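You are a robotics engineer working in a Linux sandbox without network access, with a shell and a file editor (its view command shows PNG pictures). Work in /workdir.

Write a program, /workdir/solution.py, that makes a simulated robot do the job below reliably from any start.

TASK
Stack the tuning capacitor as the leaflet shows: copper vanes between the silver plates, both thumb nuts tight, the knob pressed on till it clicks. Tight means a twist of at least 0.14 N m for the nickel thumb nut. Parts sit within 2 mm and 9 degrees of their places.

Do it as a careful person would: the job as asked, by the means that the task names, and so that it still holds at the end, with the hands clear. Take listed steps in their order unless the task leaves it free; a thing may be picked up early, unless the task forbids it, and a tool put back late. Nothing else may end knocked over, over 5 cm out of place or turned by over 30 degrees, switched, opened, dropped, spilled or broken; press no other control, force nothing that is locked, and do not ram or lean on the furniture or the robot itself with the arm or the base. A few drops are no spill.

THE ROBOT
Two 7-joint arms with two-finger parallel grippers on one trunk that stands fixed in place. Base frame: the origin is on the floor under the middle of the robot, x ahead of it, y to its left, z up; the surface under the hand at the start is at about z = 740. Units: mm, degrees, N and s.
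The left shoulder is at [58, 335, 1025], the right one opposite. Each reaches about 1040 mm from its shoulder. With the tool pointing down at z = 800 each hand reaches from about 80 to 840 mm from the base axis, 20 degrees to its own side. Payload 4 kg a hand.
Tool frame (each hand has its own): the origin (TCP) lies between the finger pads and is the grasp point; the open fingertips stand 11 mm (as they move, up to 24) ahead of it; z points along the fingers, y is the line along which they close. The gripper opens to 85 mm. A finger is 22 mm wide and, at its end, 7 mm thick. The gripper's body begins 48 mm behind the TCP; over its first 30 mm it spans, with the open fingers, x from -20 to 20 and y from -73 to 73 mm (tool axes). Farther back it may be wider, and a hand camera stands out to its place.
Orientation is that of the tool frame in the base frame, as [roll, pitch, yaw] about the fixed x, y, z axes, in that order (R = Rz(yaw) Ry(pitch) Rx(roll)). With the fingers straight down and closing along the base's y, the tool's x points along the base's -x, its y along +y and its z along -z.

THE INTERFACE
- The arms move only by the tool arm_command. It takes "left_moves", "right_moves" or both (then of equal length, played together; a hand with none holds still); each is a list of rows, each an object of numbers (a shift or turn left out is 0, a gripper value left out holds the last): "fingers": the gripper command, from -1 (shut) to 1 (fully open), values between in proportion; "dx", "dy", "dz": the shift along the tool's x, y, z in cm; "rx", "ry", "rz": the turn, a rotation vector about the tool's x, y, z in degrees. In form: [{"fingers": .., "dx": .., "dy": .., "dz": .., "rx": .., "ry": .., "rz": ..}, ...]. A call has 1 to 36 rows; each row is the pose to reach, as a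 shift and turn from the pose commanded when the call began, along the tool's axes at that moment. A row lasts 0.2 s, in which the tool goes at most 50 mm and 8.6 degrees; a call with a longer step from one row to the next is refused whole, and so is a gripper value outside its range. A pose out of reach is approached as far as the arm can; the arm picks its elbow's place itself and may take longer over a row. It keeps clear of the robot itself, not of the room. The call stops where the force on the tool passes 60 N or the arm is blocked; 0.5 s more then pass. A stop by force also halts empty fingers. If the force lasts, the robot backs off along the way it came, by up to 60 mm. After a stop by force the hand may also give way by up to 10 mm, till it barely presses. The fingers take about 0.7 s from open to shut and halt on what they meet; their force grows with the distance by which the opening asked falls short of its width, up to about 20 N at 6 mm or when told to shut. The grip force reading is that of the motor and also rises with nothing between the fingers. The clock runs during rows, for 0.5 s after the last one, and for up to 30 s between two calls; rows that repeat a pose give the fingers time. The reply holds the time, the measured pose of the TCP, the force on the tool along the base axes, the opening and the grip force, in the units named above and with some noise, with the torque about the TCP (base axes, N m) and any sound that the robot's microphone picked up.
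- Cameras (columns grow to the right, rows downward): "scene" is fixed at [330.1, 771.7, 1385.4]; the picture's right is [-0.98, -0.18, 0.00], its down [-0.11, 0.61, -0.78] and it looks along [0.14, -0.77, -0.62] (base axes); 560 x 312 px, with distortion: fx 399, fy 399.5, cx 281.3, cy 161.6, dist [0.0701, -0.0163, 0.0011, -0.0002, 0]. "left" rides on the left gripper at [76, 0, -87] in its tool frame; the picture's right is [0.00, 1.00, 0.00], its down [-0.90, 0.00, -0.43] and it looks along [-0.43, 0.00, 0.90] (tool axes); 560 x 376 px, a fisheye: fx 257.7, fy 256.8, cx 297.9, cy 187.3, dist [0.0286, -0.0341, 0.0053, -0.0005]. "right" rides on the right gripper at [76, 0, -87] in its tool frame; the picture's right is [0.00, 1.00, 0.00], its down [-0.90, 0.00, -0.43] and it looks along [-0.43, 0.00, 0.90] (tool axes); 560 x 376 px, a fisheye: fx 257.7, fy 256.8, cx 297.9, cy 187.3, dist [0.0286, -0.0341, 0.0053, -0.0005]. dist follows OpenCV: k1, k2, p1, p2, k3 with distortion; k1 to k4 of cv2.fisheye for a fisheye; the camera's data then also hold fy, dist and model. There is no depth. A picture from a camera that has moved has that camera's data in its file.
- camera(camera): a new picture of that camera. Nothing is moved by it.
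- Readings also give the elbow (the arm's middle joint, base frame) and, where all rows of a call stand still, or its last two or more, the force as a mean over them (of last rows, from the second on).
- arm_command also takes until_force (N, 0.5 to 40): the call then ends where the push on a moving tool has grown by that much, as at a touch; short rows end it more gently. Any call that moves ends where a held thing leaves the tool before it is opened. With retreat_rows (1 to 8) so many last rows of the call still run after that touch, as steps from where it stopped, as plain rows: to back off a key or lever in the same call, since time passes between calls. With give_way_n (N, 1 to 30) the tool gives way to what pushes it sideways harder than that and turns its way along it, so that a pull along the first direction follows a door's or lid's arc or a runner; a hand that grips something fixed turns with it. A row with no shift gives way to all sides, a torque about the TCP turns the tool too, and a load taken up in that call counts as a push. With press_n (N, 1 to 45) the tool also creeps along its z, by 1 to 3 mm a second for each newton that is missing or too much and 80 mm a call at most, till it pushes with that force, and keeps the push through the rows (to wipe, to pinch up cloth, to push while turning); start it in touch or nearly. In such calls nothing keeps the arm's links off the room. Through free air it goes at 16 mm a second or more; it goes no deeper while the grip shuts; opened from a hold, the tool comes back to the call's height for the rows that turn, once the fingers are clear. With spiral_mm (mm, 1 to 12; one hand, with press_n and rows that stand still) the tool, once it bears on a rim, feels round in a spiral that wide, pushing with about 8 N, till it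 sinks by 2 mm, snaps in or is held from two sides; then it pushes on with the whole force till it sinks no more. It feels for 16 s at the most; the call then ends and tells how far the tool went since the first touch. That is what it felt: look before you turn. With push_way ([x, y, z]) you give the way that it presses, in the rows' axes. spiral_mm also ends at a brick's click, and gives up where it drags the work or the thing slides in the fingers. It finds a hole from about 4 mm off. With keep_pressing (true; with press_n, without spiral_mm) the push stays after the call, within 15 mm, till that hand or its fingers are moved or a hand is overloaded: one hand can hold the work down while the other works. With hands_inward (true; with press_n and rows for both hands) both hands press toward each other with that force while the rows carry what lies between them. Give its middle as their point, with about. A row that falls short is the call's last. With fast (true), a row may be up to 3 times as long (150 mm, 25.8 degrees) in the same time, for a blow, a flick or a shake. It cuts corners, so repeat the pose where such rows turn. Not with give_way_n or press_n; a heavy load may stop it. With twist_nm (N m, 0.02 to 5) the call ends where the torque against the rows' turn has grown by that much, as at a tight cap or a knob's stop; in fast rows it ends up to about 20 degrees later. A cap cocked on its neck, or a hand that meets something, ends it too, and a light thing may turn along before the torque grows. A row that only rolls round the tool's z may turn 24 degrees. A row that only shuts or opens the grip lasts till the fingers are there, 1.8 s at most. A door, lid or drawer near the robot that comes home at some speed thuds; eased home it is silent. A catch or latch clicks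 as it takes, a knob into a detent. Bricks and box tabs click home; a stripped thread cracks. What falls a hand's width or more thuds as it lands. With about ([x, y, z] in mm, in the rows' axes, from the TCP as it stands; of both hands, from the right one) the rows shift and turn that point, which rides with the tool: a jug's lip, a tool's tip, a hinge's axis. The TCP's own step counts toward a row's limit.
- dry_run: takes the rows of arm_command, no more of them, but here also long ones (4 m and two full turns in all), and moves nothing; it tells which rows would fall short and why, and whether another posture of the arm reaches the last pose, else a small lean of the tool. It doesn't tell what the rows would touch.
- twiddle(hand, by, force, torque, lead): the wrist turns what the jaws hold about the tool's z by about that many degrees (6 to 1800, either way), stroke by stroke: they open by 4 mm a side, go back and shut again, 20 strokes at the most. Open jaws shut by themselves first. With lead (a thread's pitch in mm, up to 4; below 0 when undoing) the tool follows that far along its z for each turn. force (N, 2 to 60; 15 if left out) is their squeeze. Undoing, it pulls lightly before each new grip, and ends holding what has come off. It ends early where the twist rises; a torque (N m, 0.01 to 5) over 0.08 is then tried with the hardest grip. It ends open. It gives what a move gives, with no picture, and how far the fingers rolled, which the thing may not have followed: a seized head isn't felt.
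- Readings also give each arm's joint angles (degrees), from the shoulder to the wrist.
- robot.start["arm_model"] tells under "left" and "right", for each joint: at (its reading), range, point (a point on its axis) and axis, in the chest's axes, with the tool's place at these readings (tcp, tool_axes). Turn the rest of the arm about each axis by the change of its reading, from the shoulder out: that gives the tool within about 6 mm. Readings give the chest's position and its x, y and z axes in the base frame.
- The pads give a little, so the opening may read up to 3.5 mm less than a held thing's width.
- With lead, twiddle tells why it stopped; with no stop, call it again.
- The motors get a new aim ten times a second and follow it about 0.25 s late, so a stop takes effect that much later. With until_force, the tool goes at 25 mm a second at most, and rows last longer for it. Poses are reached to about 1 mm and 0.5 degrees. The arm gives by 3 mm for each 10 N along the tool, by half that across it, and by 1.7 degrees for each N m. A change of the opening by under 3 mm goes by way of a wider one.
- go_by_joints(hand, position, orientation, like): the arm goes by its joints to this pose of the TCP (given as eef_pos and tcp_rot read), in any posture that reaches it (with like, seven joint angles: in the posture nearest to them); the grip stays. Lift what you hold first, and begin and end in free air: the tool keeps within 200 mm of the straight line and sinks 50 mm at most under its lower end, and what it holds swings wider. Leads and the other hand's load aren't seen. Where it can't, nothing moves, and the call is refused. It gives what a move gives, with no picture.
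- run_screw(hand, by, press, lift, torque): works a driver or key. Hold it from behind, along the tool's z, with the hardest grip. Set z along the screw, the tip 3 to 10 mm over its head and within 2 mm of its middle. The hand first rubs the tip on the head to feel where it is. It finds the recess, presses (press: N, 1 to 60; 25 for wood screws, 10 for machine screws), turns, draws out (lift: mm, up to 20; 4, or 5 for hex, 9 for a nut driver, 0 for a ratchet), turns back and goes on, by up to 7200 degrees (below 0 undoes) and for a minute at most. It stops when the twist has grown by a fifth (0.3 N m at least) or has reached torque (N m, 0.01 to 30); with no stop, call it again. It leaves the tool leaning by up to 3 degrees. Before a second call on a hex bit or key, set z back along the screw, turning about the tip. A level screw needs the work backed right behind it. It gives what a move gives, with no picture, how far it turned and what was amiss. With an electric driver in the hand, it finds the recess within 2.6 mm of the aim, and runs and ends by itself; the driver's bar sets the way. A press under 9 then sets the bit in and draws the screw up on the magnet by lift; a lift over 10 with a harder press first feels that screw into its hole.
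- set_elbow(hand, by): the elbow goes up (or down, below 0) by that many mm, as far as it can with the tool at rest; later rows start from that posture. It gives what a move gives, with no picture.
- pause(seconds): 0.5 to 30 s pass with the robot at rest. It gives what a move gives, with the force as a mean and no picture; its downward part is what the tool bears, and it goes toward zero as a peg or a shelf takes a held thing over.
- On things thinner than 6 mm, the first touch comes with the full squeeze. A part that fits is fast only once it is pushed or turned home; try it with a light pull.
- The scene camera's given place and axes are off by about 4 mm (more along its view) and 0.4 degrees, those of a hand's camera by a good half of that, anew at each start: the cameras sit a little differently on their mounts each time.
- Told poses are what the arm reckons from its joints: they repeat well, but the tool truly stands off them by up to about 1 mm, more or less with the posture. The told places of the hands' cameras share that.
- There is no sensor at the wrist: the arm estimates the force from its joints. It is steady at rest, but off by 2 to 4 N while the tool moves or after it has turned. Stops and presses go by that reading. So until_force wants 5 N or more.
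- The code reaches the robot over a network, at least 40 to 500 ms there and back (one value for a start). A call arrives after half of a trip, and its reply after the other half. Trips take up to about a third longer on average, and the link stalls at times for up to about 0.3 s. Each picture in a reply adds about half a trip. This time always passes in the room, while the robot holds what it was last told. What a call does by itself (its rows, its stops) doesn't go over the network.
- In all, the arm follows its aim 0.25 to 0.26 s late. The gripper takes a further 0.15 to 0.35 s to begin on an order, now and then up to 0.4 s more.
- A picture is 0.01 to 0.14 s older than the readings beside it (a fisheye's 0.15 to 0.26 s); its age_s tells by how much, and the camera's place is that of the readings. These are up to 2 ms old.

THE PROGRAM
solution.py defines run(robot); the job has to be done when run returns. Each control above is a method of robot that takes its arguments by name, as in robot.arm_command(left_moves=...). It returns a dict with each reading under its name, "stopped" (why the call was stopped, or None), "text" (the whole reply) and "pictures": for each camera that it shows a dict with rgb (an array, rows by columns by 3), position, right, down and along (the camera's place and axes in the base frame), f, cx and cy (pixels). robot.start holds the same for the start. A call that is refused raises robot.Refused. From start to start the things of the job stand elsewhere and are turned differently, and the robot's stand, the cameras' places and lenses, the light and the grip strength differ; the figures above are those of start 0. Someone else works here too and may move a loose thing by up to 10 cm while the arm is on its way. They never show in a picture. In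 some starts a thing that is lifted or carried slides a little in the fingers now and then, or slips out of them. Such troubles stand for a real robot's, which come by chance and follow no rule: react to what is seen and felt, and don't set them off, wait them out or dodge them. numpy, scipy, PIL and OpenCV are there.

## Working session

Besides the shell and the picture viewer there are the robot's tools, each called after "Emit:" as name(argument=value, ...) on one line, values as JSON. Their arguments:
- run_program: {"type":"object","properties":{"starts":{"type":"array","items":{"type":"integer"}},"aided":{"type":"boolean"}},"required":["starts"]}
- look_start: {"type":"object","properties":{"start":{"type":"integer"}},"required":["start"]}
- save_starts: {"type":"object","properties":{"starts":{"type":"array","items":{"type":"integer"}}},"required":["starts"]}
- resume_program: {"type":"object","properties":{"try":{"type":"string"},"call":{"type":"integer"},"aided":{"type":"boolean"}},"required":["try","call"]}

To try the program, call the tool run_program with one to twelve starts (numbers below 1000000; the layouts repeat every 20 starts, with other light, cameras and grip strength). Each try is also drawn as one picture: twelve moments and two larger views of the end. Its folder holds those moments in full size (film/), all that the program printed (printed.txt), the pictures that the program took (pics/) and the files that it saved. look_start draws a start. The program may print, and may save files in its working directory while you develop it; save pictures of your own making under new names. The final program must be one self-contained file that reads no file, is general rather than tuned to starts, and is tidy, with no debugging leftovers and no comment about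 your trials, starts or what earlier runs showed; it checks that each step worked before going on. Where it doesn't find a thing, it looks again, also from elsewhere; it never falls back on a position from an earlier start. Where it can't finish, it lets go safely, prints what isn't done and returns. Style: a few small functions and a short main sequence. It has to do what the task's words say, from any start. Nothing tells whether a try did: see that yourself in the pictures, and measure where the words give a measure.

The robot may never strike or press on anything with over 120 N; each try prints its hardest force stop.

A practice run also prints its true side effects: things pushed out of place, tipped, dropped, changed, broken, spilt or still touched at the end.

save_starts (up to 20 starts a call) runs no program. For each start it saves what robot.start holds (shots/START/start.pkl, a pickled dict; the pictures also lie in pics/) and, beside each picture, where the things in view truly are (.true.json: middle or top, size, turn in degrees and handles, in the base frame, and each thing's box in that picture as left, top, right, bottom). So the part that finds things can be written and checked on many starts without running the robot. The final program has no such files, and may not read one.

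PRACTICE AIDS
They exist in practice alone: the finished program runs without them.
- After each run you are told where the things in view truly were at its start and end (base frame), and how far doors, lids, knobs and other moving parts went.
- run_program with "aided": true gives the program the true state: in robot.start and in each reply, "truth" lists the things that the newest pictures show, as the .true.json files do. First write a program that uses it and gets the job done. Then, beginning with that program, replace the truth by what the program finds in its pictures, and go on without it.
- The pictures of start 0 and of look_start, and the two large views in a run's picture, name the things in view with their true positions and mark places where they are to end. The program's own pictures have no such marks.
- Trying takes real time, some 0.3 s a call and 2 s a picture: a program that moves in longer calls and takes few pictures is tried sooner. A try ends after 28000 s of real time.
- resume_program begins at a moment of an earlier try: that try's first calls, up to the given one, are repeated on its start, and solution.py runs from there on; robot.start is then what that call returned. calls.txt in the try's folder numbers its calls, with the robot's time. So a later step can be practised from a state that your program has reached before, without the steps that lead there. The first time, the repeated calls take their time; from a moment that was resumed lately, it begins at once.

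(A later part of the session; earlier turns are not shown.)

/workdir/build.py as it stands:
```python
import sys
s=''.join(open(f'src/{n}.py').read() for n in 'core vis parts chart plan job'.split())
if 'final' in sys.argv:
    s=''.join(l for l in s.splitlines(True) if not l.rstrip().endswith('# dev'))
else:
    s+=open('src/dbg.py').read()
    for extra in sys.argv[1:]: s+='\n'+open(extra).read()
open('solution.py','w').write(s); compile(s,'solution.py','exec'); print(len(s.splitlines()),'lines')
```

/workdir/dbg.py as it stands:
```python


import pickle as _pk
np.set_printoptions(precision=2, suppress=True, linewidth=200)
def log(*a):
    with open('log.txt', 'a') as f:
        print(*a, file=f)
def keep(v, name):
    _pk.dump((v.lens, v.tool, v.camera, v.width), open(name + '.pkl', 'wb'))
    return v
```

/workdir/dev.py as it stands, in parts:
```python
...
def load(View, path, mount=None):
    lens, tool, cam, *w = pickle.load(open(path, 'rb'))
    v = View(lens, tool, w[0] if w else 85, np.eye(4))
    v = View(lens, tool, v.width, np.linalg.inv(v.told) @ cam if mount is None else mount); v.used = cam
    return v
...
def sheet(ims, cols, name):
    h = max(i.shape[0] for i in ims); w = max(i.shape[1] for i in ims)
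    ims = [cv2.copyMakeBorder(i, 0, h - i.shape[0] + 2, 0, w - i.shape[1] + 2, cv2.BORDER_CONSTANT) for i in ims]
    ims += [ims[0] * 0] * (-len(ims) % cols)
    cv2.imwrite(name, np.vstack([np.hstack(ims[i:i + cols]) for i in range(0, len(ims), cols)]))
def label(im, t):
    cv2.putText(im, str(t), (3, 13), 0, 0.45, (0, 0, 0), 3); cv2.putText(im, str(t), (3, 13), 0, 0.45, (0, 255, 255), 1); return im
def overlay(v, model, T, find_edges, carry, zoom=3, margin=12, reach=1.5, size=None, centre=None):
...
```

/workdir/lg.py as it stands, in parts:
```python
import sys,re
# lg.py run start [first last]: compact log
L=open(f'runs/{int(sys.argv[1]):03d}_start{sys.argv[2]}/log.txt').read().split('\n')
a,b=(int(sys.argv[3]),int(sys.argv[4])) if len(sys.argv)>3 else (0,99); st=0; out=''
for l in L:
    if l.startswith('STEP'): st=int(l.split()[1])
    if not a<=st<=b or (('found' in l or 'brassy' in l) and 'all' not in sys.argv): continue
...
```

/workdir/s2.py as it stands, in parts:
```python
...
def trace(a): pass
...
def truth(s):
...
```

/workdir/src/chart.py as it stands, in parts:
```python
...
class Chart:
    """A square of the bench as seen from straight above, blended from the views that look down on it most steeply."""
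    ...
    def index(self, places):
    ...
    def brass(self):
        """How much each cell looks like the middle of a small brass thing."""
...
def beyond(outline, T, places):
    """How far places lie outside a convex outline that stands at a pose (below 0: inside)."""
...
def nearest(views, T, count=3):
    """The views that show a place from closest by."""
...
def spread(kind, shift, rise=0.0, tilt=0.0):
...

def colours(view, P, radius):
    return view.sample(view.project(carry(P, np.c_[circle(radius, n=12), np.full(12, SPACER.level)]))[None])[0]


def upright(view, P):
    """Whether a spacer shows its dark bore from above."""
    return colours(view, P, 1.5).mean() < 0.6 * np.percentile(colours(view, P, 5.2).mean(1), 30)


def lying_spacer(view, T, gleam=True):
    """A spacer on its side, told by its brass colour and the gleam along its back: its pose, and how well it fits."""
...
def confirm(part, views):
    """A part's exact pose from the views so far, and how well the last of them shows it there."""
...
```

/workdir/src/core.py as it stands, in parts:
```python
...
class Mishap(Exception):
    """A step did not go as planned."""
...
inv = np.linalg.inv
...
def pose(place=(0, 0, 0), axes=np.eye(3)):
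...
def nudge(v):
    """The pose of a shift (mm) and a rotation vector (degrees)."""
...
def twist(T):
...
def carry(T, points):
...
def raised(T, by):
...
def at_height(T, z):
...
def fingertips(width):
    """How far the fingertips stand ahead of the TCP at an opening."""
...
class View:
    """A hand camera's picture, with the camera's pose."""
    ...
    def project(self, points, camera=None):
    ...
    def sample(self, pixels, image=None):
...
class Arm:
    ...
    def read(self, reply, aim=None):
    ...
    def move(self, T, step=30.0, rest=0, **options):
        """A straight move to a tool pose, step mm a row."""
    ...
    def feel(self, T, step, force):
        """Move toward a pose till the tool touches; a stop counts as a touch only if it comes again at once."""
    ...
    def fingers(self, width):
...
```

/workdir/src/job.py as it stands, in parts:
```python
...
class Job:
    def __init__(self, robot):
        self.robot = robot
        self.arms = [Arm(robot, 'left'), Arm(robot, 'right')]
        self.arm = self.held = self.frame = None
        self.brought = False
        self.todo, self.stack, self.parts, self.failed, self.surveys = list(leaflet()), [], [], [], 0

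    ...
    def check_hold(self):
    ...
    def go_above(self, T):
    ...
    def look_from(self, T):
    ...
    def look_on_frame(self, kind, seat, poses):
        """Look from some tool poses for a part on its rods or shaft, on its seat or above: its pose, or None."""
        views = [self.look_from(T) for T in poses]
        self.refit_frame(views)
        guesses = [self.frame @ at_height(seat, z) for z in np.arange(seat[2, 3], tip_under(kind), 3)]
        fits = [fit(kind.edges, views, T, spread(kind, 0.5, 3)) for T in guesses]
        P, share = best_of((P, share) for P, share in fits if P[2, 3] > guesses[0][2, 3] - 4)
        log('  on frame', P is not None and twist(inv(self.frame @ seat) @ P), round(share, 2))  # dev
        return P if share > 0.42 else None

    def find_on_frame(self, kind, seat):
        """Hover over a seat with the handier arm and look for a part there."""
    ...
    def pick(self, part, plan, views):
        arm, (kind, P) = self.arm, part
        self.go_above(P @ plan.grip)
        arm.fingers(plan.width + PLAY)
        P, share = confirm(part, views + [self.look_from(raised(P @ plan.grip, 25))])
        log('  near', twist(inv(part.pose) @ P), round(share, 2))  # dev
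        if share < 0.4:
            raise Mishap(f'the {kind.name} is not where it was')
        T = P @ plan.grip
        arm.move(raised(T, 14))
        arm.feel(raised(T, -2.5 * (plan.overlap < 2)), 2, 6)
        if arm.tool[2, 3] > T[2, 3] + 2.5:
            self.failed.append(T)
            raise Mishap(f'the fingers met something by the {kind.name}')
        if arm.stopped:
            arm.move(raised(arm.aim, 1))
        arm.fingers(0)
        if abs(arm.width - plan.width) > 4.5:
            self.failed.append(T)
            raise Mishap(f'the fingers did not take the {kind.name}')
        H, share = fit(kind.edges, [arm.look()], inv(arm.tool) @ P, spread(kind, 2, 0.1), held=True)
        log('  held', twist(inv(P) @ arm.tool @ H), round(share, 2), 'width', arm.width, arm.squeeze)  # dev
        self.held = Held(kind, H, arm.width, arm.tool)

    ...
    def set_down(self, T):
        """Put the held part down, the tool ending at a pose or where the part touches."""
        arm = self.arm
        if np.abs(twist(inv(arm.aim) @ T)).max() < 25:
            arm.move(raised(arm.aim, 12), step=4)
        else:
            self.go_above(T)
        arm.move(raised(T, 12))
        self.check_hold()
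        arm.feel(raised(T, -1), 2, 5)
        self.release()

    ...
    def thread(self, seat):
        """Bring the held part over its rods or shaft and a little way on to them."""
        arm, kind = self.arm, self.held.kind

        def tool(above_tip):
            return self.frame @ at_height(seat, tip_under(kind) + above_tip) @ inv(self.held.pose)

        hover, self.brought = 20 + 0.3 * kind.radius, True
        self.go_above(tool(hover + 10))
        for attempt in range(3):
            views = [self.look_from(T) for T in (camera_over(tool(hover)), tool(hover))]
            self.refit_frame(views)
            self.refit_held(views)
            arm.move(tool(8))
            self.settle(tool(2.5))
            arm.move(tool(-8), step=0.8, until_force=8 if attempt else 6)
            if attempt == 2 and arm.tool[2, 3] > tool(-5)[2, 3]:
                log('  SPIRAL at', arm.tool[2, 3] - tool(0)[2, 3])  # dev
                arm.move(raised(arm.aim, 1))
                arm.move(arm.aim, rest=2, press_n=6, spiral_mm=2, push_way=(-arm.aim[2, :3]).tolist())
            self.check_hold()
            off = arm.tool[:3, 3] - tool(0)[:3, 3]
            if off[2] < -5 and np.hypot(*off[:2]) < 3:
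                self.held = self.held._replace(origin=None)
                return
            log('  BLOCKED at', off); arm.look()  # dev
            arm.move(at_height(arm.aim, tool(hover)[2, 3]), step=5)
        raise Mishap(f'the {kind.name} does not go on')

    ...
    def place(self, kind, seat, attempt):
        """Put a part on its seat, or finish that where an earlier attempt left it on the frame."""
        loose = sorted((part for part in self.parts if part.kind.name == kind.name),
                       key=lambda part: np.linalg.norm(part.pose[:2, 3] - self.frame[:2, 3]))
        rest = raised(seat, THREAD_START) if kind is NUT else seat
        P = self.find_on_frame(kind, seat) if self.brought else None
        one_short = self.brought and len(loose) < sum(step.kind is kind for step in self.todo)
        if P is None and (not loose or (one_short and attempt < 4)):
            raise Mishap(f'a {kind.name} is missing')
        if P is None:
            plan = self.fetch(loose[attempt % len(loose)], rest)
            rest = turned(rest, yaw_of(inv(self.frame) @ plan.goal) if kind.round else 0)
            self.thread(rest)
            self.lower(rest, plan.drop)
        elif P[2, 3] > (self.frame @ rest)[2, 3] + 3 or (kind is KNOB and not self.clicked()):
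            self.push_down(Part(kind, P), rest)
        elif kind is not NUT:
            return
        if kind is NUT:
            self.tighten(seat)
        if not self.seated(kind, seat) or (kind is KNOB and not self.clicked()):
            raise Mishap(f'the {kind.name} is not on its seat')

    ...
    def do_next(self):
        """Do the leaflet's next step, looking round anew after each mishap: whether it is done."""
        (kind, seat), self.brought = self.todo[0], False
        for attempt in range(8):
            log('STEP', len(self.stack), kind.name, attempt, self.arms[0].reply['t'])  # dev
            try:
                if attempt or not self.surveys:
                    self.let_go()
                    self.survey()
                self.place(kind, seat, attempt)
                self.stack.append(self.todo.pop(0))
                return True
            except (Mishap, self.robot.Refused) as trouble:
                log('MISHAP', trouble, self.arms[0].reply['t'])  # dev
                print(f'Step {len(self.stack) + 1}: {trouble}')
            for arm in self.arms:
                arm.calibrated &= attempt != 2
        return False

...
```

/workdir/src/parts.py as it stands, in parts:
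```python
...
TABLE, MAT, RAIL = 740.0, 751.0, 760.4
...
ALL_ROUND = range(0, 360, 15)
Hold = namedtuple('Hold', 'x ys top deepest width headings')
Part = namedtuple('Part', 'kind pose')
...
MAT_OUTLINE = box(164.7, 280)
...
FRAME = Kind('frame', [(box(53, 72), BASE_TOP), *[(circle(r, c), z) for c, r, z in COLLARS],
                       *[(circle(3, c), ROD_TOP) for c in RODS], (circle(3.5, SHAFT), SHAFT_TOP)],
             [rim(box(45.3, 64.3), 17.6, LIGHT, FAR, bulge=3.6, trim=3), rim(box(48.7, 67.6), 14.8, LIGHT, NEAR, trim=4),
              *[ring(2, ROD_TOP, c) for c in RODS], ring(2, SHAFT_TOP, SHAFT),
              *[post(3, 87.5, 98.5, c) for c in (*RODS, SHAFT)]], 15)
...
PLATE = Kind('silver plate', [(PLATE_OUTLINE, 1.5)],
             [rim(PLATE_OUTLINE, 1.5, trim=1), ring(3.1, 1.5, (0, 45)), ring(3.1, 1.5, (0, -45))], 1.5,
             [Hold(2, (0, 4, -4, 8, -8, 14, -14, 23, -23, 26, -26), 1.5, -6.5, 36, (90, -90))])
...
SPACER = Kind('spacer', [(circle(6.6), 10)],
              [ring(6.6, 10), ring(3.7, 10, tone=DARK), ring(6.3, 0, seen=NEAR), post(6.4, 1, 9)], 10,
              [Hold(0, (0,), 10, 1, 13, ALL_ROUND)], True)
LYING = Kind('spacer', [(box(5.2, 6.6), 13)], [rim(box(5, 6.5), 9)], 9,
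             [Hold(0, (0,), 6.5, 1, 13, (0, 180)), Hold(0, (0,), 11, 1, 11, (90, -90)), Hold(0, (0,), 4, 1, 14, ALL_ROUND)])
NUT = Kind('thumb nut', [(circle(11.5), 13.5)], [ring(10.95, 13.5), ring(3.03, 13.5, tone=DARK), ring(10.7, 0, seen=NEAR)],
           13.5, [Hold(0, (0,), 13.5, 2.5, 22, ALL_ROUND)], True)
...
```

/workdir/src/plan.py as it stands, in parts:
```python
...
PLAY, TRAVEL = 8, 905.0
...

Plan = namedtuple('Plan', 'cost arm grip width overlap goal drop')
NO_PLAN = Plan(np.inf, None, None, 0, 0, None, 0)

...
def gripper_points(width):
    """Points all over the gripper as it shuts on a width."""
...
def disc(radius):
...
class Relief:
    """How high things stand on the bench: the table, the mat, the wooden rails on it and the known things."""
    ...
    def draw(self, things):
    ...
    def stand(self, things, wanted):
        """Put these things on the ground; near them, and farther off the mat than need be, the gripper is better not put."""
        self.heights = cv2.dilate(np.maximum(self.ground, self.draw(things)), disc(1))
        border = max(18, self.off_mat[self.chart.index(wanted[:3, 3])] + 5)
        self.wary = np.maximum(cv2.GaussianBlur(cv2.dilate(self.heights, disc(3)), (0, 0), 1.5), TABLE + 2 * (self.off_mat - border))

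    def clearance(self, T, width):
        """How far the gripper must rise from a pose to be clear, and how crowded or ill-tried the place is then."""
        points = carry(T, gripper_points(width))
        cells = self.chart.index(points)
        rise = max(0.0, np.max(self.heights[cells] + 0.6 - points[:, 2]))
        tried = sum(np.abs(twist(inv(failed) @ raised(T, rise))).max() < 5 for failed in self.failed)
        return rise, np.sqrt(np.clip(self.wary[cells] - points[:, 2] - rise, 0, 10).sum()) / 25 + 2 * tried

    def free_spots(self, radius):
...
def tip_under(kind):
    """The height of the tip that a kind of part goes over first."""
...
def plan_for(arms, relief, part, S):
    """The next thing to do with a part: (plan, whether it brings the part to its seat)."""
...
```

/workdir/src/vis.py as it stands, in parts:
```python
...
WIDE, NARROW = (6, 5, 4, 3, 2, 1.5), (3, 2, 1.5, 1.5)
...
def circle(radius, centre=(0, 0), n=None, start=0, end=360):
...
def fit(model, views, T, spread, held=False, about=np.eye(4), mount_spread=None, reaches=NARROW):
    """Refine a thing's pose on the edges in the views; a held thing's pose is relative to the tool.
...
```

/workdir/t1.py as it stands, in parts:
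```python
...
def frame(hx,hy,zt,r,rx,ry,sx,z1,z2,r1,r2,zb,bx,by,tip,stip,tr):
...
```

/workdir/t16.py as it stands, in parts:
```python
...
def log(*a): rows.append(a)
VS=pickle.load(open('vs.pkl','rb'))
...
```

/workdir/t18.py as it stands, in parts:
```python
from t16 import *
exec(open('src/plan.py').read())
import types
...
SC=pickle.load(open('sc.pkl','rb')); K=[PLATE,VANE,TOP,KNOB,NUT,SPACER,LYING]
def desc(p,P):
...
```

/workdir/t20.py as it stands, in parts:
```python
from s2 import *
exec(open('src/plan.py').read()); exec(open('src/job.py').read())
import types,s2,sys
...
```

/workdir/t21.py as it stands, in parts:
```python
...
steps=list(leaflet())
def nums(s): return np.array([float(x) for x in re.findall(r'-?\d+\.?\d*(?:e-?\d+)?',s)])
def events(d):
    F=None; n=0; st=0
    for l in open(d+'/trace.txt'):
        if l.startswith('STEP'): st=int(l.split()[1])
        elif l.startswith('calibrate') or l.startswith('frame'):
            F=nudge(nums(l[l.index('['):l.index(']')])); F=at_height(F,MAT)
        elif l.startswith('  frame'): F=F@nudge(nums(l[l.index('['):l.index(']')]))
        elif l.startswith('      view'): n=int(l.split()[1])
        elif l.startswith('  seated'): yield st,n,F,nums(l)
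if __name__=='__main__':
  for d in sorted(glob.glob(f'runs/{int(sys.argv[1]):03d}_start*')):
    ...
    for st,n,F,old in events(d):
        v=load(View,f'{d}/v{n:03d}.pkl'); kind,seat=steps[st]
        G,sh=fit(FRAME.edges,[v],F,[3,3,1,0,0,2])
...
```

View /workdir/v/s.png

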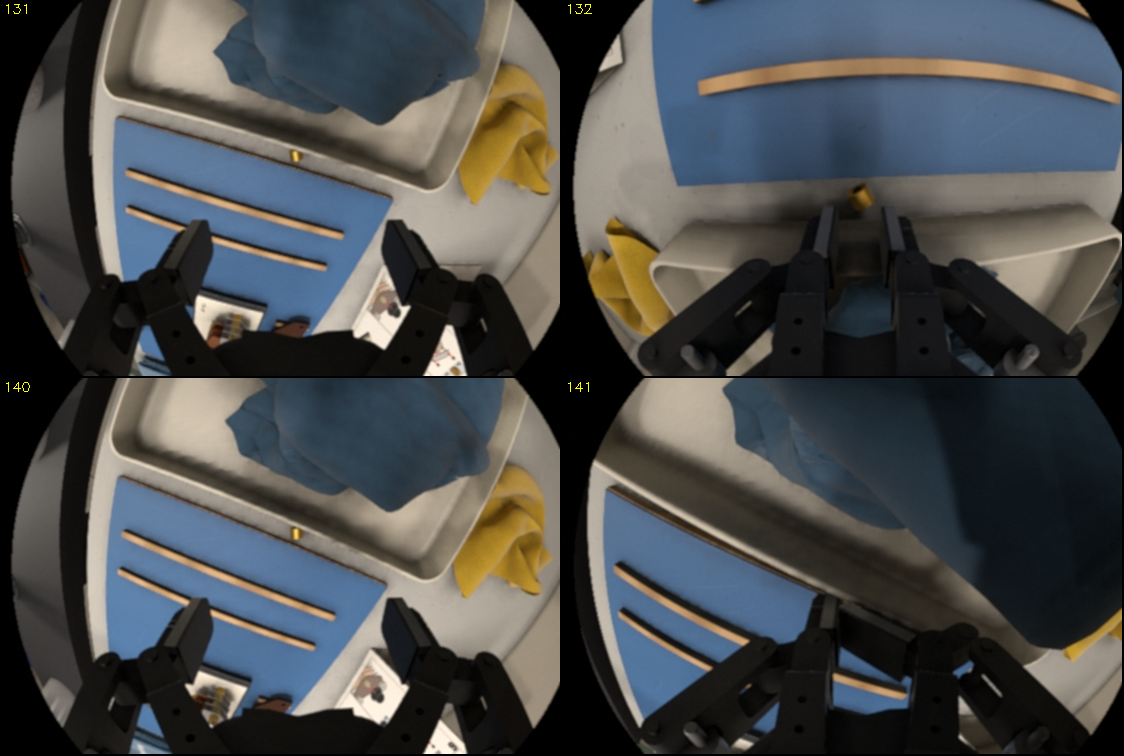

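```bash
cd /workdir && python - <<'EOF'
from s2 import *
for s in range(20):
    th=truth(s); b=[t for t in th if t['name']=='wash basket']
    sp=[t for t in th if t['name']=='brass spacer']
    if b:
        b=b[0]; near=max(sp,key=lambda t:t['centre'][1])
        print(s,b['centre'],b.get('size'),b['yaw'],near['centre'],near['tilt'])
print(sorted({t['name'] for s in range(20) for t in truth(s)}))
EOF
awk '/^STEP 14 spacer 0/{f=1} /^STEP 14 spacer 1/{f=0} f' runs/018_start55/trace.txt | tail -8 | cut -c1-120 | sed 's/  */ /g'; grep -A12 "plan False \[478" runs/017_start15/trace.txt | cut -c1-120 | sed 's/  */ /g' | tail -9
```

```text
['brass spacer', 'capacitor frame', 'copper moving vane', 'fixed plate']
 . 950.7 l [481. 332. 790.] w 21.4 F [ 0. -1.2 0.5] 
 view 132
 brassy 0.32 0.54 1.0
 near [ 0.43 0.02 0. 0. 0. -0. ] 1.0
 . 952.2 l [480.5 332.3 778.9] w 21.4 F [-1.3 -0.9 -0.3] 
 . 953.9 l [480.8 332.3 775.5] w 21.4 F [ 0.8 -0.8 1.6] stopped in row 4 (left hand): the force on the tool change
 . 955.4 l [481. 332.4 775.5] w 21.4 F [-0.2 0.4 -0.5] stopped in row 4 (left hand): the force on the tool change
MISHAP the fingers met something by the spacer 955.4
 view 14
 brassy 0.32 0.42 1.0
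 near [ 0.24 -0.22 0. 0. 0. 0. ] 1.0
 . 110.8 l [478.5 332.2 779.6] w 22.4 F [0.6 2.6 1.1] 
 . 112.9 l [478.5 332.5 765. ] w 22.4 F [-0.1 0.7 0.5] 
 . 114.2 l [478.5 332.4 765.2] w 15.1 F [-0.1 0.7 0.3] 
 view 15
 held [ 0.47 0.28 0. 0. -0. -0.12] 0.48 width 15.1 39.0
 . 115.5 l [478.2 332.3 775.1] w 15.1 F [-0.4 0.4 -2.4] 
```

```bash
cd /workdir && awk '/^STEP 12 silver plate 1/{f=1} /^STEP 12 silver plate 2/{f=0} f' runs/018_start48/log.txt | grep "found silver" | cut -c1-120; for s in 59 44 45 57; do python lg.py 18 $s | grep -B1 MISHAP | grep -v "^--\|MISHAP" | cut -c1-330; done
```

```text
  found silver plate False [298.44 210.6  751.     0.     0.    82.  ] 0.87 0.91
STEP 13 spacer 0 758.3 | inspect spacer True [-0.14 -0.24 0 0 0 149.8] 0.0
STEP 14 spacer 0 840.1 | inspect spacer True [0.24 -0.06 0 0 0 171.9] 0.0
frame [456.8 84.7 750.7 0 0 0.09] 0.85 | inspect spacer True [-0.18 0.71 0 0 0 111.5] 0.0
STEP 11 vane 0 602.8 | inspect vane [-0.38 0.28 0 0 0 0.27] 0.96 | plan True [309. -120. 751.] l c0.7 w19 ov8.9 at[0 0] h105/l0>h105/l0 drop0.0 v99 | near [0.05 -0.06 0.35 0 0 -0.09] 0.18
STEP 16 thumb nut 0 853.5 | inspect thumb nut [-0.43 0.1 0] 0.91 | plan True [351. -24. 751.] l c0.5 w22 ov11.0 at[0 0] h135/l0>h135/l0 drop0.0 v140 | near [0.01 -0.01 0.07] 0.0
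STEP 7 vane 0 414.4 | inspect vane [-0.34 0.22 0 0 0 -0.19] 0.97 | plan True [398. -219. 751.] l c0.7 w19 ov8.9 at[0 0] h105/l0>h105/l0 drop0.0 v68 | near [0 -0.06 0.23 0 0 -0.01] 0.1
```

```bash
cd /workdir && grep -B6 "^MISHAP" runs/018_start59/trace.txt | grep "view\|brassy\|l \[" | cut -c1-100 | sed 's/  */ /g'; cat > x3.py <<'EOF'
from s2 import *
import subprocess
ims=[]
L=open('runs/018_start59/trace.txt').read().split('\n'); n=0
for l in L:
    if l.startswith('      view'): n=int(l.split()[1])
    if l.startswith('MISHAP'):
        v=load(View,f'runs/018_start59/v{n:03d}.pkl'); P=pose([*v.tool[:2,3],TABLE]); 
        c=Chart([v],v.tool[:2,3],40,TABLE+10); b=c.brass(); cell=np.unravel_index(b.argmax(),b.shape); P=pose([*c.places[cell],TABLE])
        Q,sh=fit(SPACER.edges,[v],P,spread(SPACER,4),reaches=WIDE); print(n,Q[:3,3],sh,colours(v,Q,1.5).mean(),np.percentile(colours(v,Q,5.2).mean(1),30))
        ims.append(label(overlay(v,SPACER.edges,Q,find_edges,carry,zoom=8,size=(40,40)),n))
sheet(ims,3,'v/s.png')
EOF
python x3.py
```

```text
 . 760.4 l [473.8 138.1 905. ] w 85.3 F [-0.2 1.5 -1.1] 
 . 767.6 l [245.4 -10.9 905.4] w 85.3 F [0.7 2.3 0.8] 
 . 768.8 l [245.5 -10.9 905.4] w 85.3 F [0.4 2.5 0.7] 
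 view 116
 brassy 0.3 0.16 0.89
 . 842.5 l [408.9 146.8 905.2] w 85.3 F [-0.2 -1. -0.4] 
 . 846.0 l [245.2 -11.2 905. ] w 85.3 F [-1. 0.1 0.2] 
 . 847.2 l [245.5 -11. 904.8] w 85.3 F [-0.9 0. 0.1] 
 view 131
 brassy 0.3 0.02 0.89
 . 882.7 l [519.1 233.4 930. ] w 85.3 F [-0.6 -2.3 -2.2] 
 . 885.7 l [245. -11.4 904.8] w 85.3 F [-0.2 -0.9 -0.8] 
 . 887.0 l [245.4 -11.3 904.6] w 85.3 F [-0.5 -0.9 -0.6] 
 view 139
 brassy 0.29 0.2 0.89
116 [239.88 -10.81 740.  ] 0.859375 47.80679 68.514984
131 [240.16 -10.67 740.  ] 0.890625 45.94025 68.8354
139 [239.92 -10.76 740.  ] 0.867104600071907 51.023952 81.37061
```

View /workdir/v/s.png

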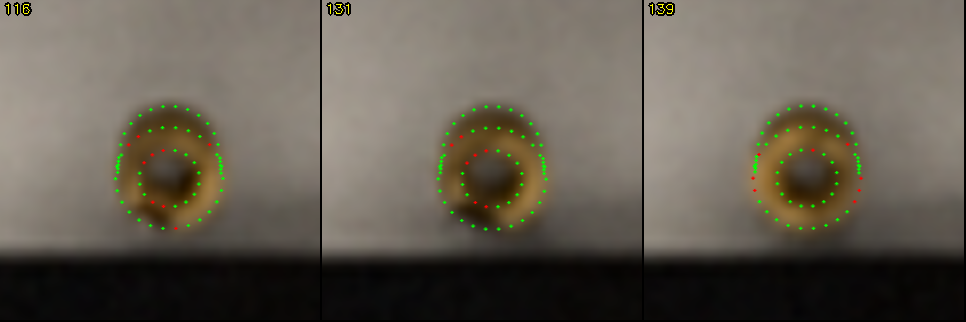

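```bash
cd /workdir && cat > t22.py <<'EOF'
# features of upright / lying spacers in inspect views and survey views
from t16 import *
import re
def nums(s): return np.array([float(x) for x in re.findall(r'-?\d+\.?\d*(?:e-?\d+)?',s)])
R=[]
def feat(v,T,lying,tag):
    Q,sh=fit(SPACER.edges,[v],T,spread(SPACER,4),reaches=WIDE)
    a,b=colours(v,Q,1.5),colours(v,Q,5.2)
    R.append((lying,sh,a.mean()/np.percentile(b.mean(1),30),(a[:,0]-a[:,2]).mean()/np.percentile(b[:,0]-b[:,2],50),a[:,0].mean()/np.percentile(b[:,0],50),tag))
for d in sorted(glob.glob('runs/01[678]_start*')):
    L=open(d+'/trace.txt').read().split('\n'); n=0
    for i,l in enumerate(L):
        if l.startswith('      view'): n=int(l.split()[1])
        if l.startswith('  inspect spacer'):
            v=load(View,f'{d}/v{n:03d}.pkl'); nx=L[i+1]
            if nx.startswith('  plan'): p=nums(nx[nx.index('['):nx.index(']')]); feat(v,pose(p),'True' in l,f'{d[5:]}/{n}')
            elif d.endswith('59'): feat(v,pose([240,-10.7,740]),False,f'{d[5:]}/{n}')
for s in VS:
    vs=[View(*a) for a in VS[s]]
    for t in truth(s):
        if t['name']=='brass spacer':
            T=pose([*t['centre'][:2],TABLE if t['centre'][2]<750 else MAT]); feat(nearest(vs,T)[0],T,t['tilt']==90,f'sv{s}')
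pickle.dump(R,open('x4.pkl','wb'))
A=np.array([r[:5] for r in R],float)
for ly in (0,1):
    B=A[A[:,0]==ly]; print('lying' if ly else 'upright',len(B))
    for k,nm in enumerate(['share','bright','warm','red'],1): print('  ',nm,np.percentile(B[:,k],[0,1,5,50,95,99,100]))
print([(np.round(r[1:5],2).tolist(),r[5]) for r in R if r[0] and r[1]>0.6 and r[4]<1])
EOF
python t22.py
```

```text
upright 228
   share [0.52 0.81 0.86 0.94 0.98 1.   1.  ]
   bright [0.03 0.05 0.07 0.2  0.44 0.65 1.28]
   warm [-0.02  0.03  0.07  0.28  0.64  1.81  2.06]
   red [0.06 0.07 0.09 0.21 0.42 0.52 1.06]
lying 98
   share [0.37 0.37 0.44 0.54 0.66 0.97 0.98]
   bright [0.48 0.51 0.51 1.87 2.98 3.64 4.5 ]
   warm [ 0.02  0.24  1.01  1.64 10.09 14.19 20.  ]
   red [0.44 0.46 0.65 1.62 2.34 3.05 3.1 ]
[([0.89, 0.67, 0.02, 0.44], '016_start26/64'), ([0.97, 0.63, 0.25, 0.49], '016_start30/55'), ([0.98, 0.61, 0.33, 0.46], '018_start47/85')]
```

```bash
cd /workdir && python - <<'EOF'
def sub(f,a,b):
    s=open(f).read(); assert s.count(a)==1,(f,a); open(f,'w').write(s.replace(a,b))
sub('src/chart.py','''def colours(view, P, radius):
    return view.sample(view.project(carry(P, np.c_[circle(radius, n=12), np.full(12, SPACER.level)]))[None])[0]


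def upright(view, P):
    """Whether a spacer shows its dark bore from above."""
    return colours(view, P, 1.5).mean() < 0.6 * np.percentile(colours(view, P, 5.2).mean(1), 30)
''','''def upright(view, P):
    """Whether a spacer shows its bore from above, as a spot less red than the brass round it."""
    rings = np.array([np.c_[circle(radius, n=12), np.full(12, SPACER.level)] for radius in (1.5, 5.2)])
    bore, face = view.sample(view.project(carry(P, rings)))[..., 0]
    return bore.mean() < 0.8 * np.median(face)
''')
EOF
cat > t23.py <<'EOF'
# shares of look_on_frame for present and absent parts
from t21 import *
from multiprocessing import Pool
def ev(d):
    F=None; n=0; st=0; down=False
    for l in open(d+'/trace.txt'):
        if l.startswith('STEP'): st=int(l.split()[1]); down=False
        elif l.startswith('calibrate') or l.startswith('frame'): F=at_height(nudge(nums(l[l.index('['):l.index(']')])),MAT)
        elif l.startswith('  frame'): F=F@nudge(nums(l[l.index('['):l.index(']')]))
        elif l.startswith('      view'): n=int(l.split()[1])
        elif l.startswith('  down'): down=True
        elif l.startswith('  on frame') and down: last=(st,n,F); down=False; yield last
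def look(views,F,kind,seat):
    guesses=[F@at_height(seat,z) for z in np.arange(seat[2,3],tip_under(kind),3)]
    fits=[fit(kind.edges,views,T,spread(kind,0.5,3)) for T in guesses]
    fits=[(round((inv(F@seat)@P)[2,3],1),round(s,2)) for P,s in fits]
    return max([f for f in fits if abs(f[0])<4],key=lambda f:f[1],default=(0,0)),max([f for f in fits if f[0]>=4],key=lambda f:f[1],default=(0,0))
def one(d):
    out=[]
    for st,n,F in ev(d):
        views=[load(View,f'{d}/v{k:03d}.pkl') for k in (n-1,n)]
        if steps[st].kind is not NUT: out.append((steps[st].kind.name,1,d[-2:],st,*look(views,F,*steps[st])))
        if st<18: out.append((steps[st+1].kind.name,0,d[-2:],st+1,*look(views,F,*steps[st+1])))
    return out
if __name__=='__main__':
    R=sum(Pool(4).map(one,sorted(glob.glob('runs/018_start*'))),[])
    for k in dict.fromkeys(r[0] for r in R):
        p=[r for r in R if r[0]==k and r[1]]; a=[r for r in R if r[0]==k and not r[1]]
        print(k,'present seat',sorted(r[4][1] for r in p)[:5],'present high',sorted(r[5][1] for r in p)[-3:],'| absent seat',sorted(r[4][1] for r in a)[-4:],'high',sorted(r[5][1] for r in a)[-4:])
EOF
nproc; time python t23.py 2>&1 | sed 's/np.float64//g'
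```

```text
2
silver plate present seat [0.61, 0.66, 0.68, 0.68, 0.7] present high [0.71, 0.79, 0.81] | absent seat [0.45, 0.46, 0.46, 0.51] high [0.45, 0.45, 0.48, 0.49]
spacer present seat [0.47, 0.48, 0.5, 0.5, 0.52] present high [0.65, 0.66, 0.74] | absent seat [0.38, 0.38, 0.39, 0.46] high [0.46, 0.48, 0.49, 0.5]
copper vane present seat [0.58, 0.58, 0.58, 0.59, 0.61] present high [0.47, 0.5, 0.58] | absent seat [0.3, 0.3, 0.33, 0.44] high [0.32, 0.32, 0.32, 0.34]
top plate present seat [0.75, 0.76, 0.78, 0.81, 0.81] present high [0.32, 0.35, 0.37] | absent seat [0.26, 0.27, 0.28, 0.29] high [0.28, 0.29, 0.3, 0.35]
thumb nut present seat [] present high [] | absent seat [0.23, 0.24, 0.24, 0.26] high [0.25, 0.27, 0.28, 0.31]
knob present seat [0.72, 0.74, 0.76, 0.76, 0.77] present high [0.37, 0.42, 0.44] | absent seat [0.16, 0.18, 0.19, 0.21] high [0.16, 0.17, 0.18, 0.2]
real	0m23.684s
user	0m45.254s
sys	0m0.575s
```

```bash
cd /workdir && python - <<'EOF'
def sub(f,a,b):
    s=open(f).read(); assert s.count(a)==1,(f,a); open(f,'w').write(s.replace(a,b))
j='src/job.py'; p='src/plan.py'; k='src/parts.py'
sub(j,"self.brought = False\n","self.threaded = False\n")
sub(j,"return P if share > 0.42 else None","return P if share > (0.42 if self.threaded else 0.56) else None")
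sub(j,"hover, self.brought = 20 + 0.3 * kind.radius, True","hover = 20 + 0.3 * kind.radius")
sub(j,'''                self.held = self.held._replace(origin=None)
                return
''','''                self.held, self.threaded = self.held._replace(origin=None), True
                return
''')
sub(j,'''        P = self.find_on_frame(kind, seat) if self.brought else None
        one_short = self.brought and len(loose) < sum(step.kind is kind for step in self.todo)
        if P is None and (not loose or (one_short and attempt < 4)):''','''        one_short = len(loose) < sum(step.kind is kind for step in self.todo)
        P = self.find_on_frame(kind, seat) if attempt and (self.threaded or one_short) else None
        if P is None and (not loose or (self.threaded and one_short)):''')
sub(j,"(kind, seat), self.brought = self.todo[0], False","(kind, seat), self.threaded = self.todo[0], False")
sub(j,'''        arm, (kind, P) = self.arm, part
        self.go_above(P @ plan.grip)
        arm.fingers(plan.width + PLAY)
        P, share = confirm(part, views + [self.look_from(raised(P @ plan.grip, 25))])
        log('  near', twist(inv(part.pose) @ P), round(share, 2))  # dev
        if share < 0.4:
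            raise Mishap(f'the {kind.name} is not where it was')
        T = P @ plan.grip
        arm.move(raised(T, 14))
        arm.feel(raised(T, -2.5 * (plan.overlap < 2)), 2, 6)
        if arm.tool[2, 3] > T[2, 3] + 2.5:
            self.failed.append(T)
            raise Mishap(f'the fingers met something by the {kind.name}')
        if arm.stopped:
            arm.move(raised(arm.aim, 1))
        arm.fingers(0)
        if abs(arm.width - plan.width) > 4.5:
            self.failed.append(T)
            raise Mishap(f'the fingers did not take the {kind.name}')
''','''        """Go down to a part, look again from close by and shut the fingers on it."""
        arm, (kind, P) = self.arm, part
        T = P @ plan.grip

        def require(condition, trouble):
            if not condition:
                self.failed.append(T)
                raise Mishap(trouble)

        self.go_above(T)
        arm.fingers(plan.width + PLAY)
        arm.feel(raised(T, 25), 5, 10)
        require(not arm.stopped, f'the hand met something on its way to the {kind.name}')
        P, share = confirm(part, views + [self.look_from(arm.aim)])
        log('  near', twist(inv(part.pose) @ P), round(share, 2))  # dev
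        require(share > 0.4, f'the {kind.name} is not where it was')
        T = P @ plan.grip
        arm.feel(raised(T, 14), 5, 10)
        arm.feel(raised(T, -2.5 * (plan.overlap < 2)), 2, 6)
        require(arm.tool[2, 3] < T[2, 3] + 2.5, f'the fingers met something by the {kind.name}')
        if arm.stopped:
            arm.move(raised(arm.aim, 1))
        arm.fingers(0)
        require(abs(arm.width - plan.width) < 4.5, f'the fingers did not take the {kind.name}')
''')
sub(j,'''        arm.move(raised(T, 12))
        self.check_hold()''','''        arm.feel(raised(T, 12), 5, 10)
        self.check_hold()''')
sub(k,"Hold(0, (0,), 4, 1, 14, ALL_ROUND)","Hold(0, (0,), 4.5, 1, 14, range(0, 360, 5))")
sub(p,'''        """Put these things on the ground; near them, and farther off the mat than need be, the gripper is better not put."""
        self.heights = cv2.dilate(np.maximum(self.ground, self.draw(things)), disc(1))
        border = max(18, self.off_mat[self.chart.index(wanted[:3, 3])] + 5)
        self.wary = np.maximum(cv2.GaussianBlur(cv2.dilate(self.heights, disc(3)), (0, 0), 1.5), TABLE + 2 * (self.off_mat - border))
''','''        """Put these things on the ground. The gripper is better not near them, nor farther off the mat than need be."""
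        self.heights = cv2.dilate(np.maximum(self.ground, self.draw(things)), disc(1))
        border = max(22, self.off_mat[self.chart.index(wanted[:3, 3])] + 9)
        unknown = TABLE + np.clip(10 * (self.off_mat - border), 0, 105)
        self.wary = np.maximum(cv2.GaussianBlur(cv2.dilate(self.heights, disc(3)), (0, 0), 1.5), unknown)
''')
sub(p,'''        points = carry(T, gripper_points(width))
        cells = self.chart.index(points)
        rise = max(0.0, np.max(self.heights[cells] + 0.6 - points[:, 2]))
        tried = sum(np.abs(twist(inv(failed) @ raised(T, rise))).max() < 5 for failed in self.failed)
        return rise, np.sqrt(np.clip(self.wary[cells] - points[:, 2] - rise, 0, 10).sum()) / 25 + 2 * tried
''','''        body, sight = carry(T, gripper_points(width)), carry(T, SIGHT)
        rise = max(0.0, np.max(self.heights[self.chart.index(body)] + 0.6 - body[:, 2]))
        points = np.vstack([body, sight])
        crowd = np.sqrt(np.clip(self.wary[self.chart.index(points)] - points[:, 2] - rise, 0, 10).sum()) / 25
        apart = np.array([np.abs(twist(inv(failed) @ raised(T, rise))).max() for failed in self.failed])
        return rise, crowd + 2 * np.sum(apart < 4) + 0.5 * np.sum(apart < 20)
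''')
sub(p,'''
Plan = namedtuple''','''SIGHT = np.linspace((8, 0, 4), (76, 0, -112), 30)

Plan = namedtuple''')
EOF
cat > t24.py <<'EOF'
# plans for all off-mat spacers
from t18 import *
for s in SC:
    M,F,parts=SC[s]; parts=[Part(K[i],P) for i,P in parts]; vs=[View(*a) for a in VS[s]]
    rel=Relief(vs,M,[(FRAME,F)]+parts,[])
    for part in parts:
        off=beyond(MAT_OUTLINE,M,part.pose[:3,3])
        if off>0:
            rel.stand([(FRAME,F)]+[p for p in parts if p is not part and p.kind is not PLATE],part.pose); t=time.time()
            p,final=plan_for([L,R],rel,part,F@pose([15,45,67.8]))
            tip=carry(part.pose@p.grip,[0,0,fingertips(p.width)]) if p.arm else np.zeros(3)
            print(s,'L' if part.kind is LYING else 'U',part.pose[:2,3].round(),f'off{off:.0f}/{beyond(MAT_OUTLINE,M,tip):.0f}',re.sub(r' at\[.*?\]|>.*','',desc(p,part.pose)),f'{time.time()-t:.0f}s',end=' | ')
    print()
EOF
sed -i '1a import re' t24.py; python t24.py
```

```text
2 U [239. -71.] off30/25 l c1.4 w13 ov6.2 h180/l10 0s | 2 L [258. 274.] off14/21 l c6.4 w13 ov4.5 h-160/l20 0s | 2 L [234. 320.] off37/37 l c5.0 w11 ov6.2 h150/l20 0s | 
3 U [258.  61.] off12/12 l c1.7 w13 ov7.1 h180/l10 0s | 3 U [242. -50.] off28/23 l c1.4 w13 ov6.2 h180/l10 0s | 
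6 U [306. -83.] off14/14 l c1.7 w13 ov7.1 h180/l10 0s | 6 U [ 305. -160.] off15/15 l c1.7 w13 ov7.1 h180/l10 0s | 6 U [663. -62.] off14/14 l c1.8 w13 ov7.1 h-0/l10 0s | 6 L [285.  69.] off35/30 l c5.1 w14 ov3.5 h179/l0 1s | 
9 U [356. 161.] off18/18 l c1.5 w13 ov7.1 h180/l10 0s | 9 L [746. 341.] off40/32 l c4.7 w13 ov5.5 h-178/l0 1s | 9 U [344. 270.] off31/26 l c1.4 w13 ov6.2 h180/l10 0s | 9 L [360.  28.] off13/18 l c5.5 w13 ov3.4 h170/l20 2s | 
10 U [341.  95.] off29/24 l c1.4 w13 ov6.2 h180/l10 0s | 10 U [726.  85.] off27/22 l c1.6 w13 ov6.2 h-0/l10 0s | 10 U [343. 310.] off27/22 l c2.6 w13 ov6.2 h165/l10 0s | 10 L [ 730. -108.] off31/26 r c4.2 w11 ov7.2 h-9/l10 1s | 
13 U [259. -45.] off11/16 l c1.8 w13 ov8.0 h180/l10 0s | 13 U [258. 170.] off12/12 l c1.7 w13 ov7.1 h180/l10 0s | 13 U [ 235. -150.] off34/29 r c1.8 w13 ov6.2 h180/l10 0s | 
14 U [300. 309.] off20/20 l c1.6 w13 ov7.1 h180/l10 0s | 14 L [657. 237.] off8/13 l c5.0 w13 ov4.5 h179/l-10 1s | 
15 U [238.  80.] off32/27 l c1.4 w13 ov6.2 h180/l10 0s | 15 U [612. 254.] off13/13 l c1.8 w13 ov7.1 h180/l-10 0s | 15 U [ 236. -152.] off34/29 r c1.8 w13 ov6.2 h180/l10 0s | 15 L [479. 328.] off12/17 l c6.1 w14 ov2.5 h89/l10 1s | 
16 U [289. 169.] off31/26 l c1.4 w13 ov6.2 h180/l10 0s | 16 U [290. -55.] off30/25 l c1.4 w13 ov6.2 h180/l10 0s | 16 L [691.  80.] off42/37 l c3.2 w13 ov2.7 h10/l10 1s | 16 L [680. 163.] off30/30 l c4.5 w11 ov6.2 h160/l-20 1s | 
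18 U [809. 149.] off10/15 l c2.0 w13 ov6.9 h180/l-20 0s | 18 U [448. 327.] off21/21 l c1.5 w13 ov7.1 h180/l10 0s | 18 U [441. -73.] off29/24 l c1.4 w13 ov6.2 h180/l10 0s | 18 L [463. 260.] off7/15 l c5.9 w14 ov3.0 h178/l10 1s | 
```

```bash
cd /workdir && sed -i 's/border = max(22, self.off_mat\[self.chart.index(wanted\[:3, 3\])\] + 9)/border = max(24, self.off_mat[self.chart.index(wanted[:3, 3])] + 13)/' src/plan.py && python t24.py | sed 's/ w13//g; s/ [0-9]s |/ |/g'
```

```text
2 U [239. -71.] off30/30 l c1.1 ov7.1 h180/l10 | 2 L [258. 274.] off14/21 l c5.8 ov4.5 h-160/l20 | 2 L [234. 320.] off37/37 l c4.6 w11 ov6.2 h150/l20 | 
3 U [258.  61.] off12/12 l c1.6 ov7.1 h180/l10 | 3 U [242. -50.] off28/28 l c1.1 ov7.1 h180/l10 | 
6 U [306. -83.] off14/14 l c1.5 ov7.1 h180/l10 | 6 U [ 305. -160.] off15/15 l c1.4 ov7.1 h180/l10 | 6 U [663. -62.] off14/14 l c1.5 ov7.1 h-0/l10 | 6 L [285.  69.] off35/28 l c4.7 ov5.5 h144/l0 | 
9 U [356. 161.] off18/18 l c1.1 ov7.1 h180/l10 | 9 L [746. 341.] off40/35 l c4.4 ov5.5 h-178/l0 | 9 U [344. 270.] off31/31 l c1.1 ov7.1 h180/l10 | 9 L [360.  28.] off13/18 l c5.1 ov4.5 h170/l10 | 
10 U [341.  95.] off29/29 l c1.1 ov7.1 h180/l10 | 10 U [726.  85.] off27/27 l c1.2 ov7.1 h-0/l10 | 10 U [343. 310.] off27/27 l c2.1 ov7.1 h165/l10 | 10 L [ 730. -108.] off31/31 l c4.0 w11 ov6.2 h171/l-20 | 
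13 U [259. -45.] off11/16 l c1.7 ov8.0 h180/l10 | 13 U [258. 170.] off12/12 l c1.6 ov7.1 h180/l10 | 13 U [ 235. -150.] off34/34 r c1.5 ov7.1 h180/l10 | 
14 U [300. 309.] off20/20 l c1.1 ov7.1 h180/l10 | 14 L [657. 237.] off8/13 l c4.8 ov4.5 h179/l-10 | 
15 U [238.  80.] off32/32 l c1.1 ov7.1 h180/l10 | 15 U [612. 254.] off13/13 l c1.7 ov7.1 h180/l-10 | 15 U [ 236. -152.] off34/34 r c1.5 ov7.1 h180/l10 | 15 L [479. 328.] off12/17 l c5.8 w14 ov2.5 h89/l10 | 
16 U [289. 169.] off31/31 l c1.1 ov7.1 h180/l10 | 16 U [290. -55.] off30/30 l c1.1 ov7.1 h180/l10 | 16 L [691.  80.] off42/34 l c2.9 ov5.5 h10/l0 | 16 L [680. 163.] off30/30 l c4.0 w11 ov6.2 h160/l-20 | 
18 U [809. 149.] off10/15 l c1.9 ov6.9 h180/l-20 | 18 U [448. 327.] off21/21 l c1.1 ov7.1 h180/l10 | 18 U [441. -73.] off29/29 l c1.1 ov7.1 h180/l10 | 18 L [463. 260.] off7/15 l c5.7 w14 ov3.0 h-177/l10 | 
```

```bash
cd /workdir && cat > x_drop.py <<'EOF'
_go, _dropped = Job.go_above, set()
def _go_above(self, T):
    """Dev: let go of the part once on the way, to practise the recovery."""
    step = len(self.stack)
    if self.held and step in DROPS and step not in _dropped and np.linalg.norm(T[:2, 3] - self.frame[:2, 3]) < 80:
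        _dropped.add(step)
        rng = np.random.default_rng(int(self.robot.start['right_eef_pos'][0] * 10) + step + int(self.robot.start['pictures']['left']['f'] * 100))
        self.rise(self.arm)
        A = self.arm.aim.copy()
        A[:2, 3] += rng.uniform(0.1, 0.6) * (T[:2, 3] - A[:2, 3])
        self.arm.move(A @ nudge(np.r_[0, 0, 0, 0, rng.uniform(-15, 15), rng.uniform(-30, 30)]))
        log('DROP', step, self.held.kind.name, self.arm.tool[:3, 3])
        self.arm.fingers(self.arm.width + 12)
        self.arm.fingers(0)
    _go(self, T)
Job.go_above = _go_above
DROPS = (0, 2, 3, 4, 5, 8, 11, 12, 15, 16, 18)
EOF
python build.py x_drop.py
```

```text
1174 lines
```

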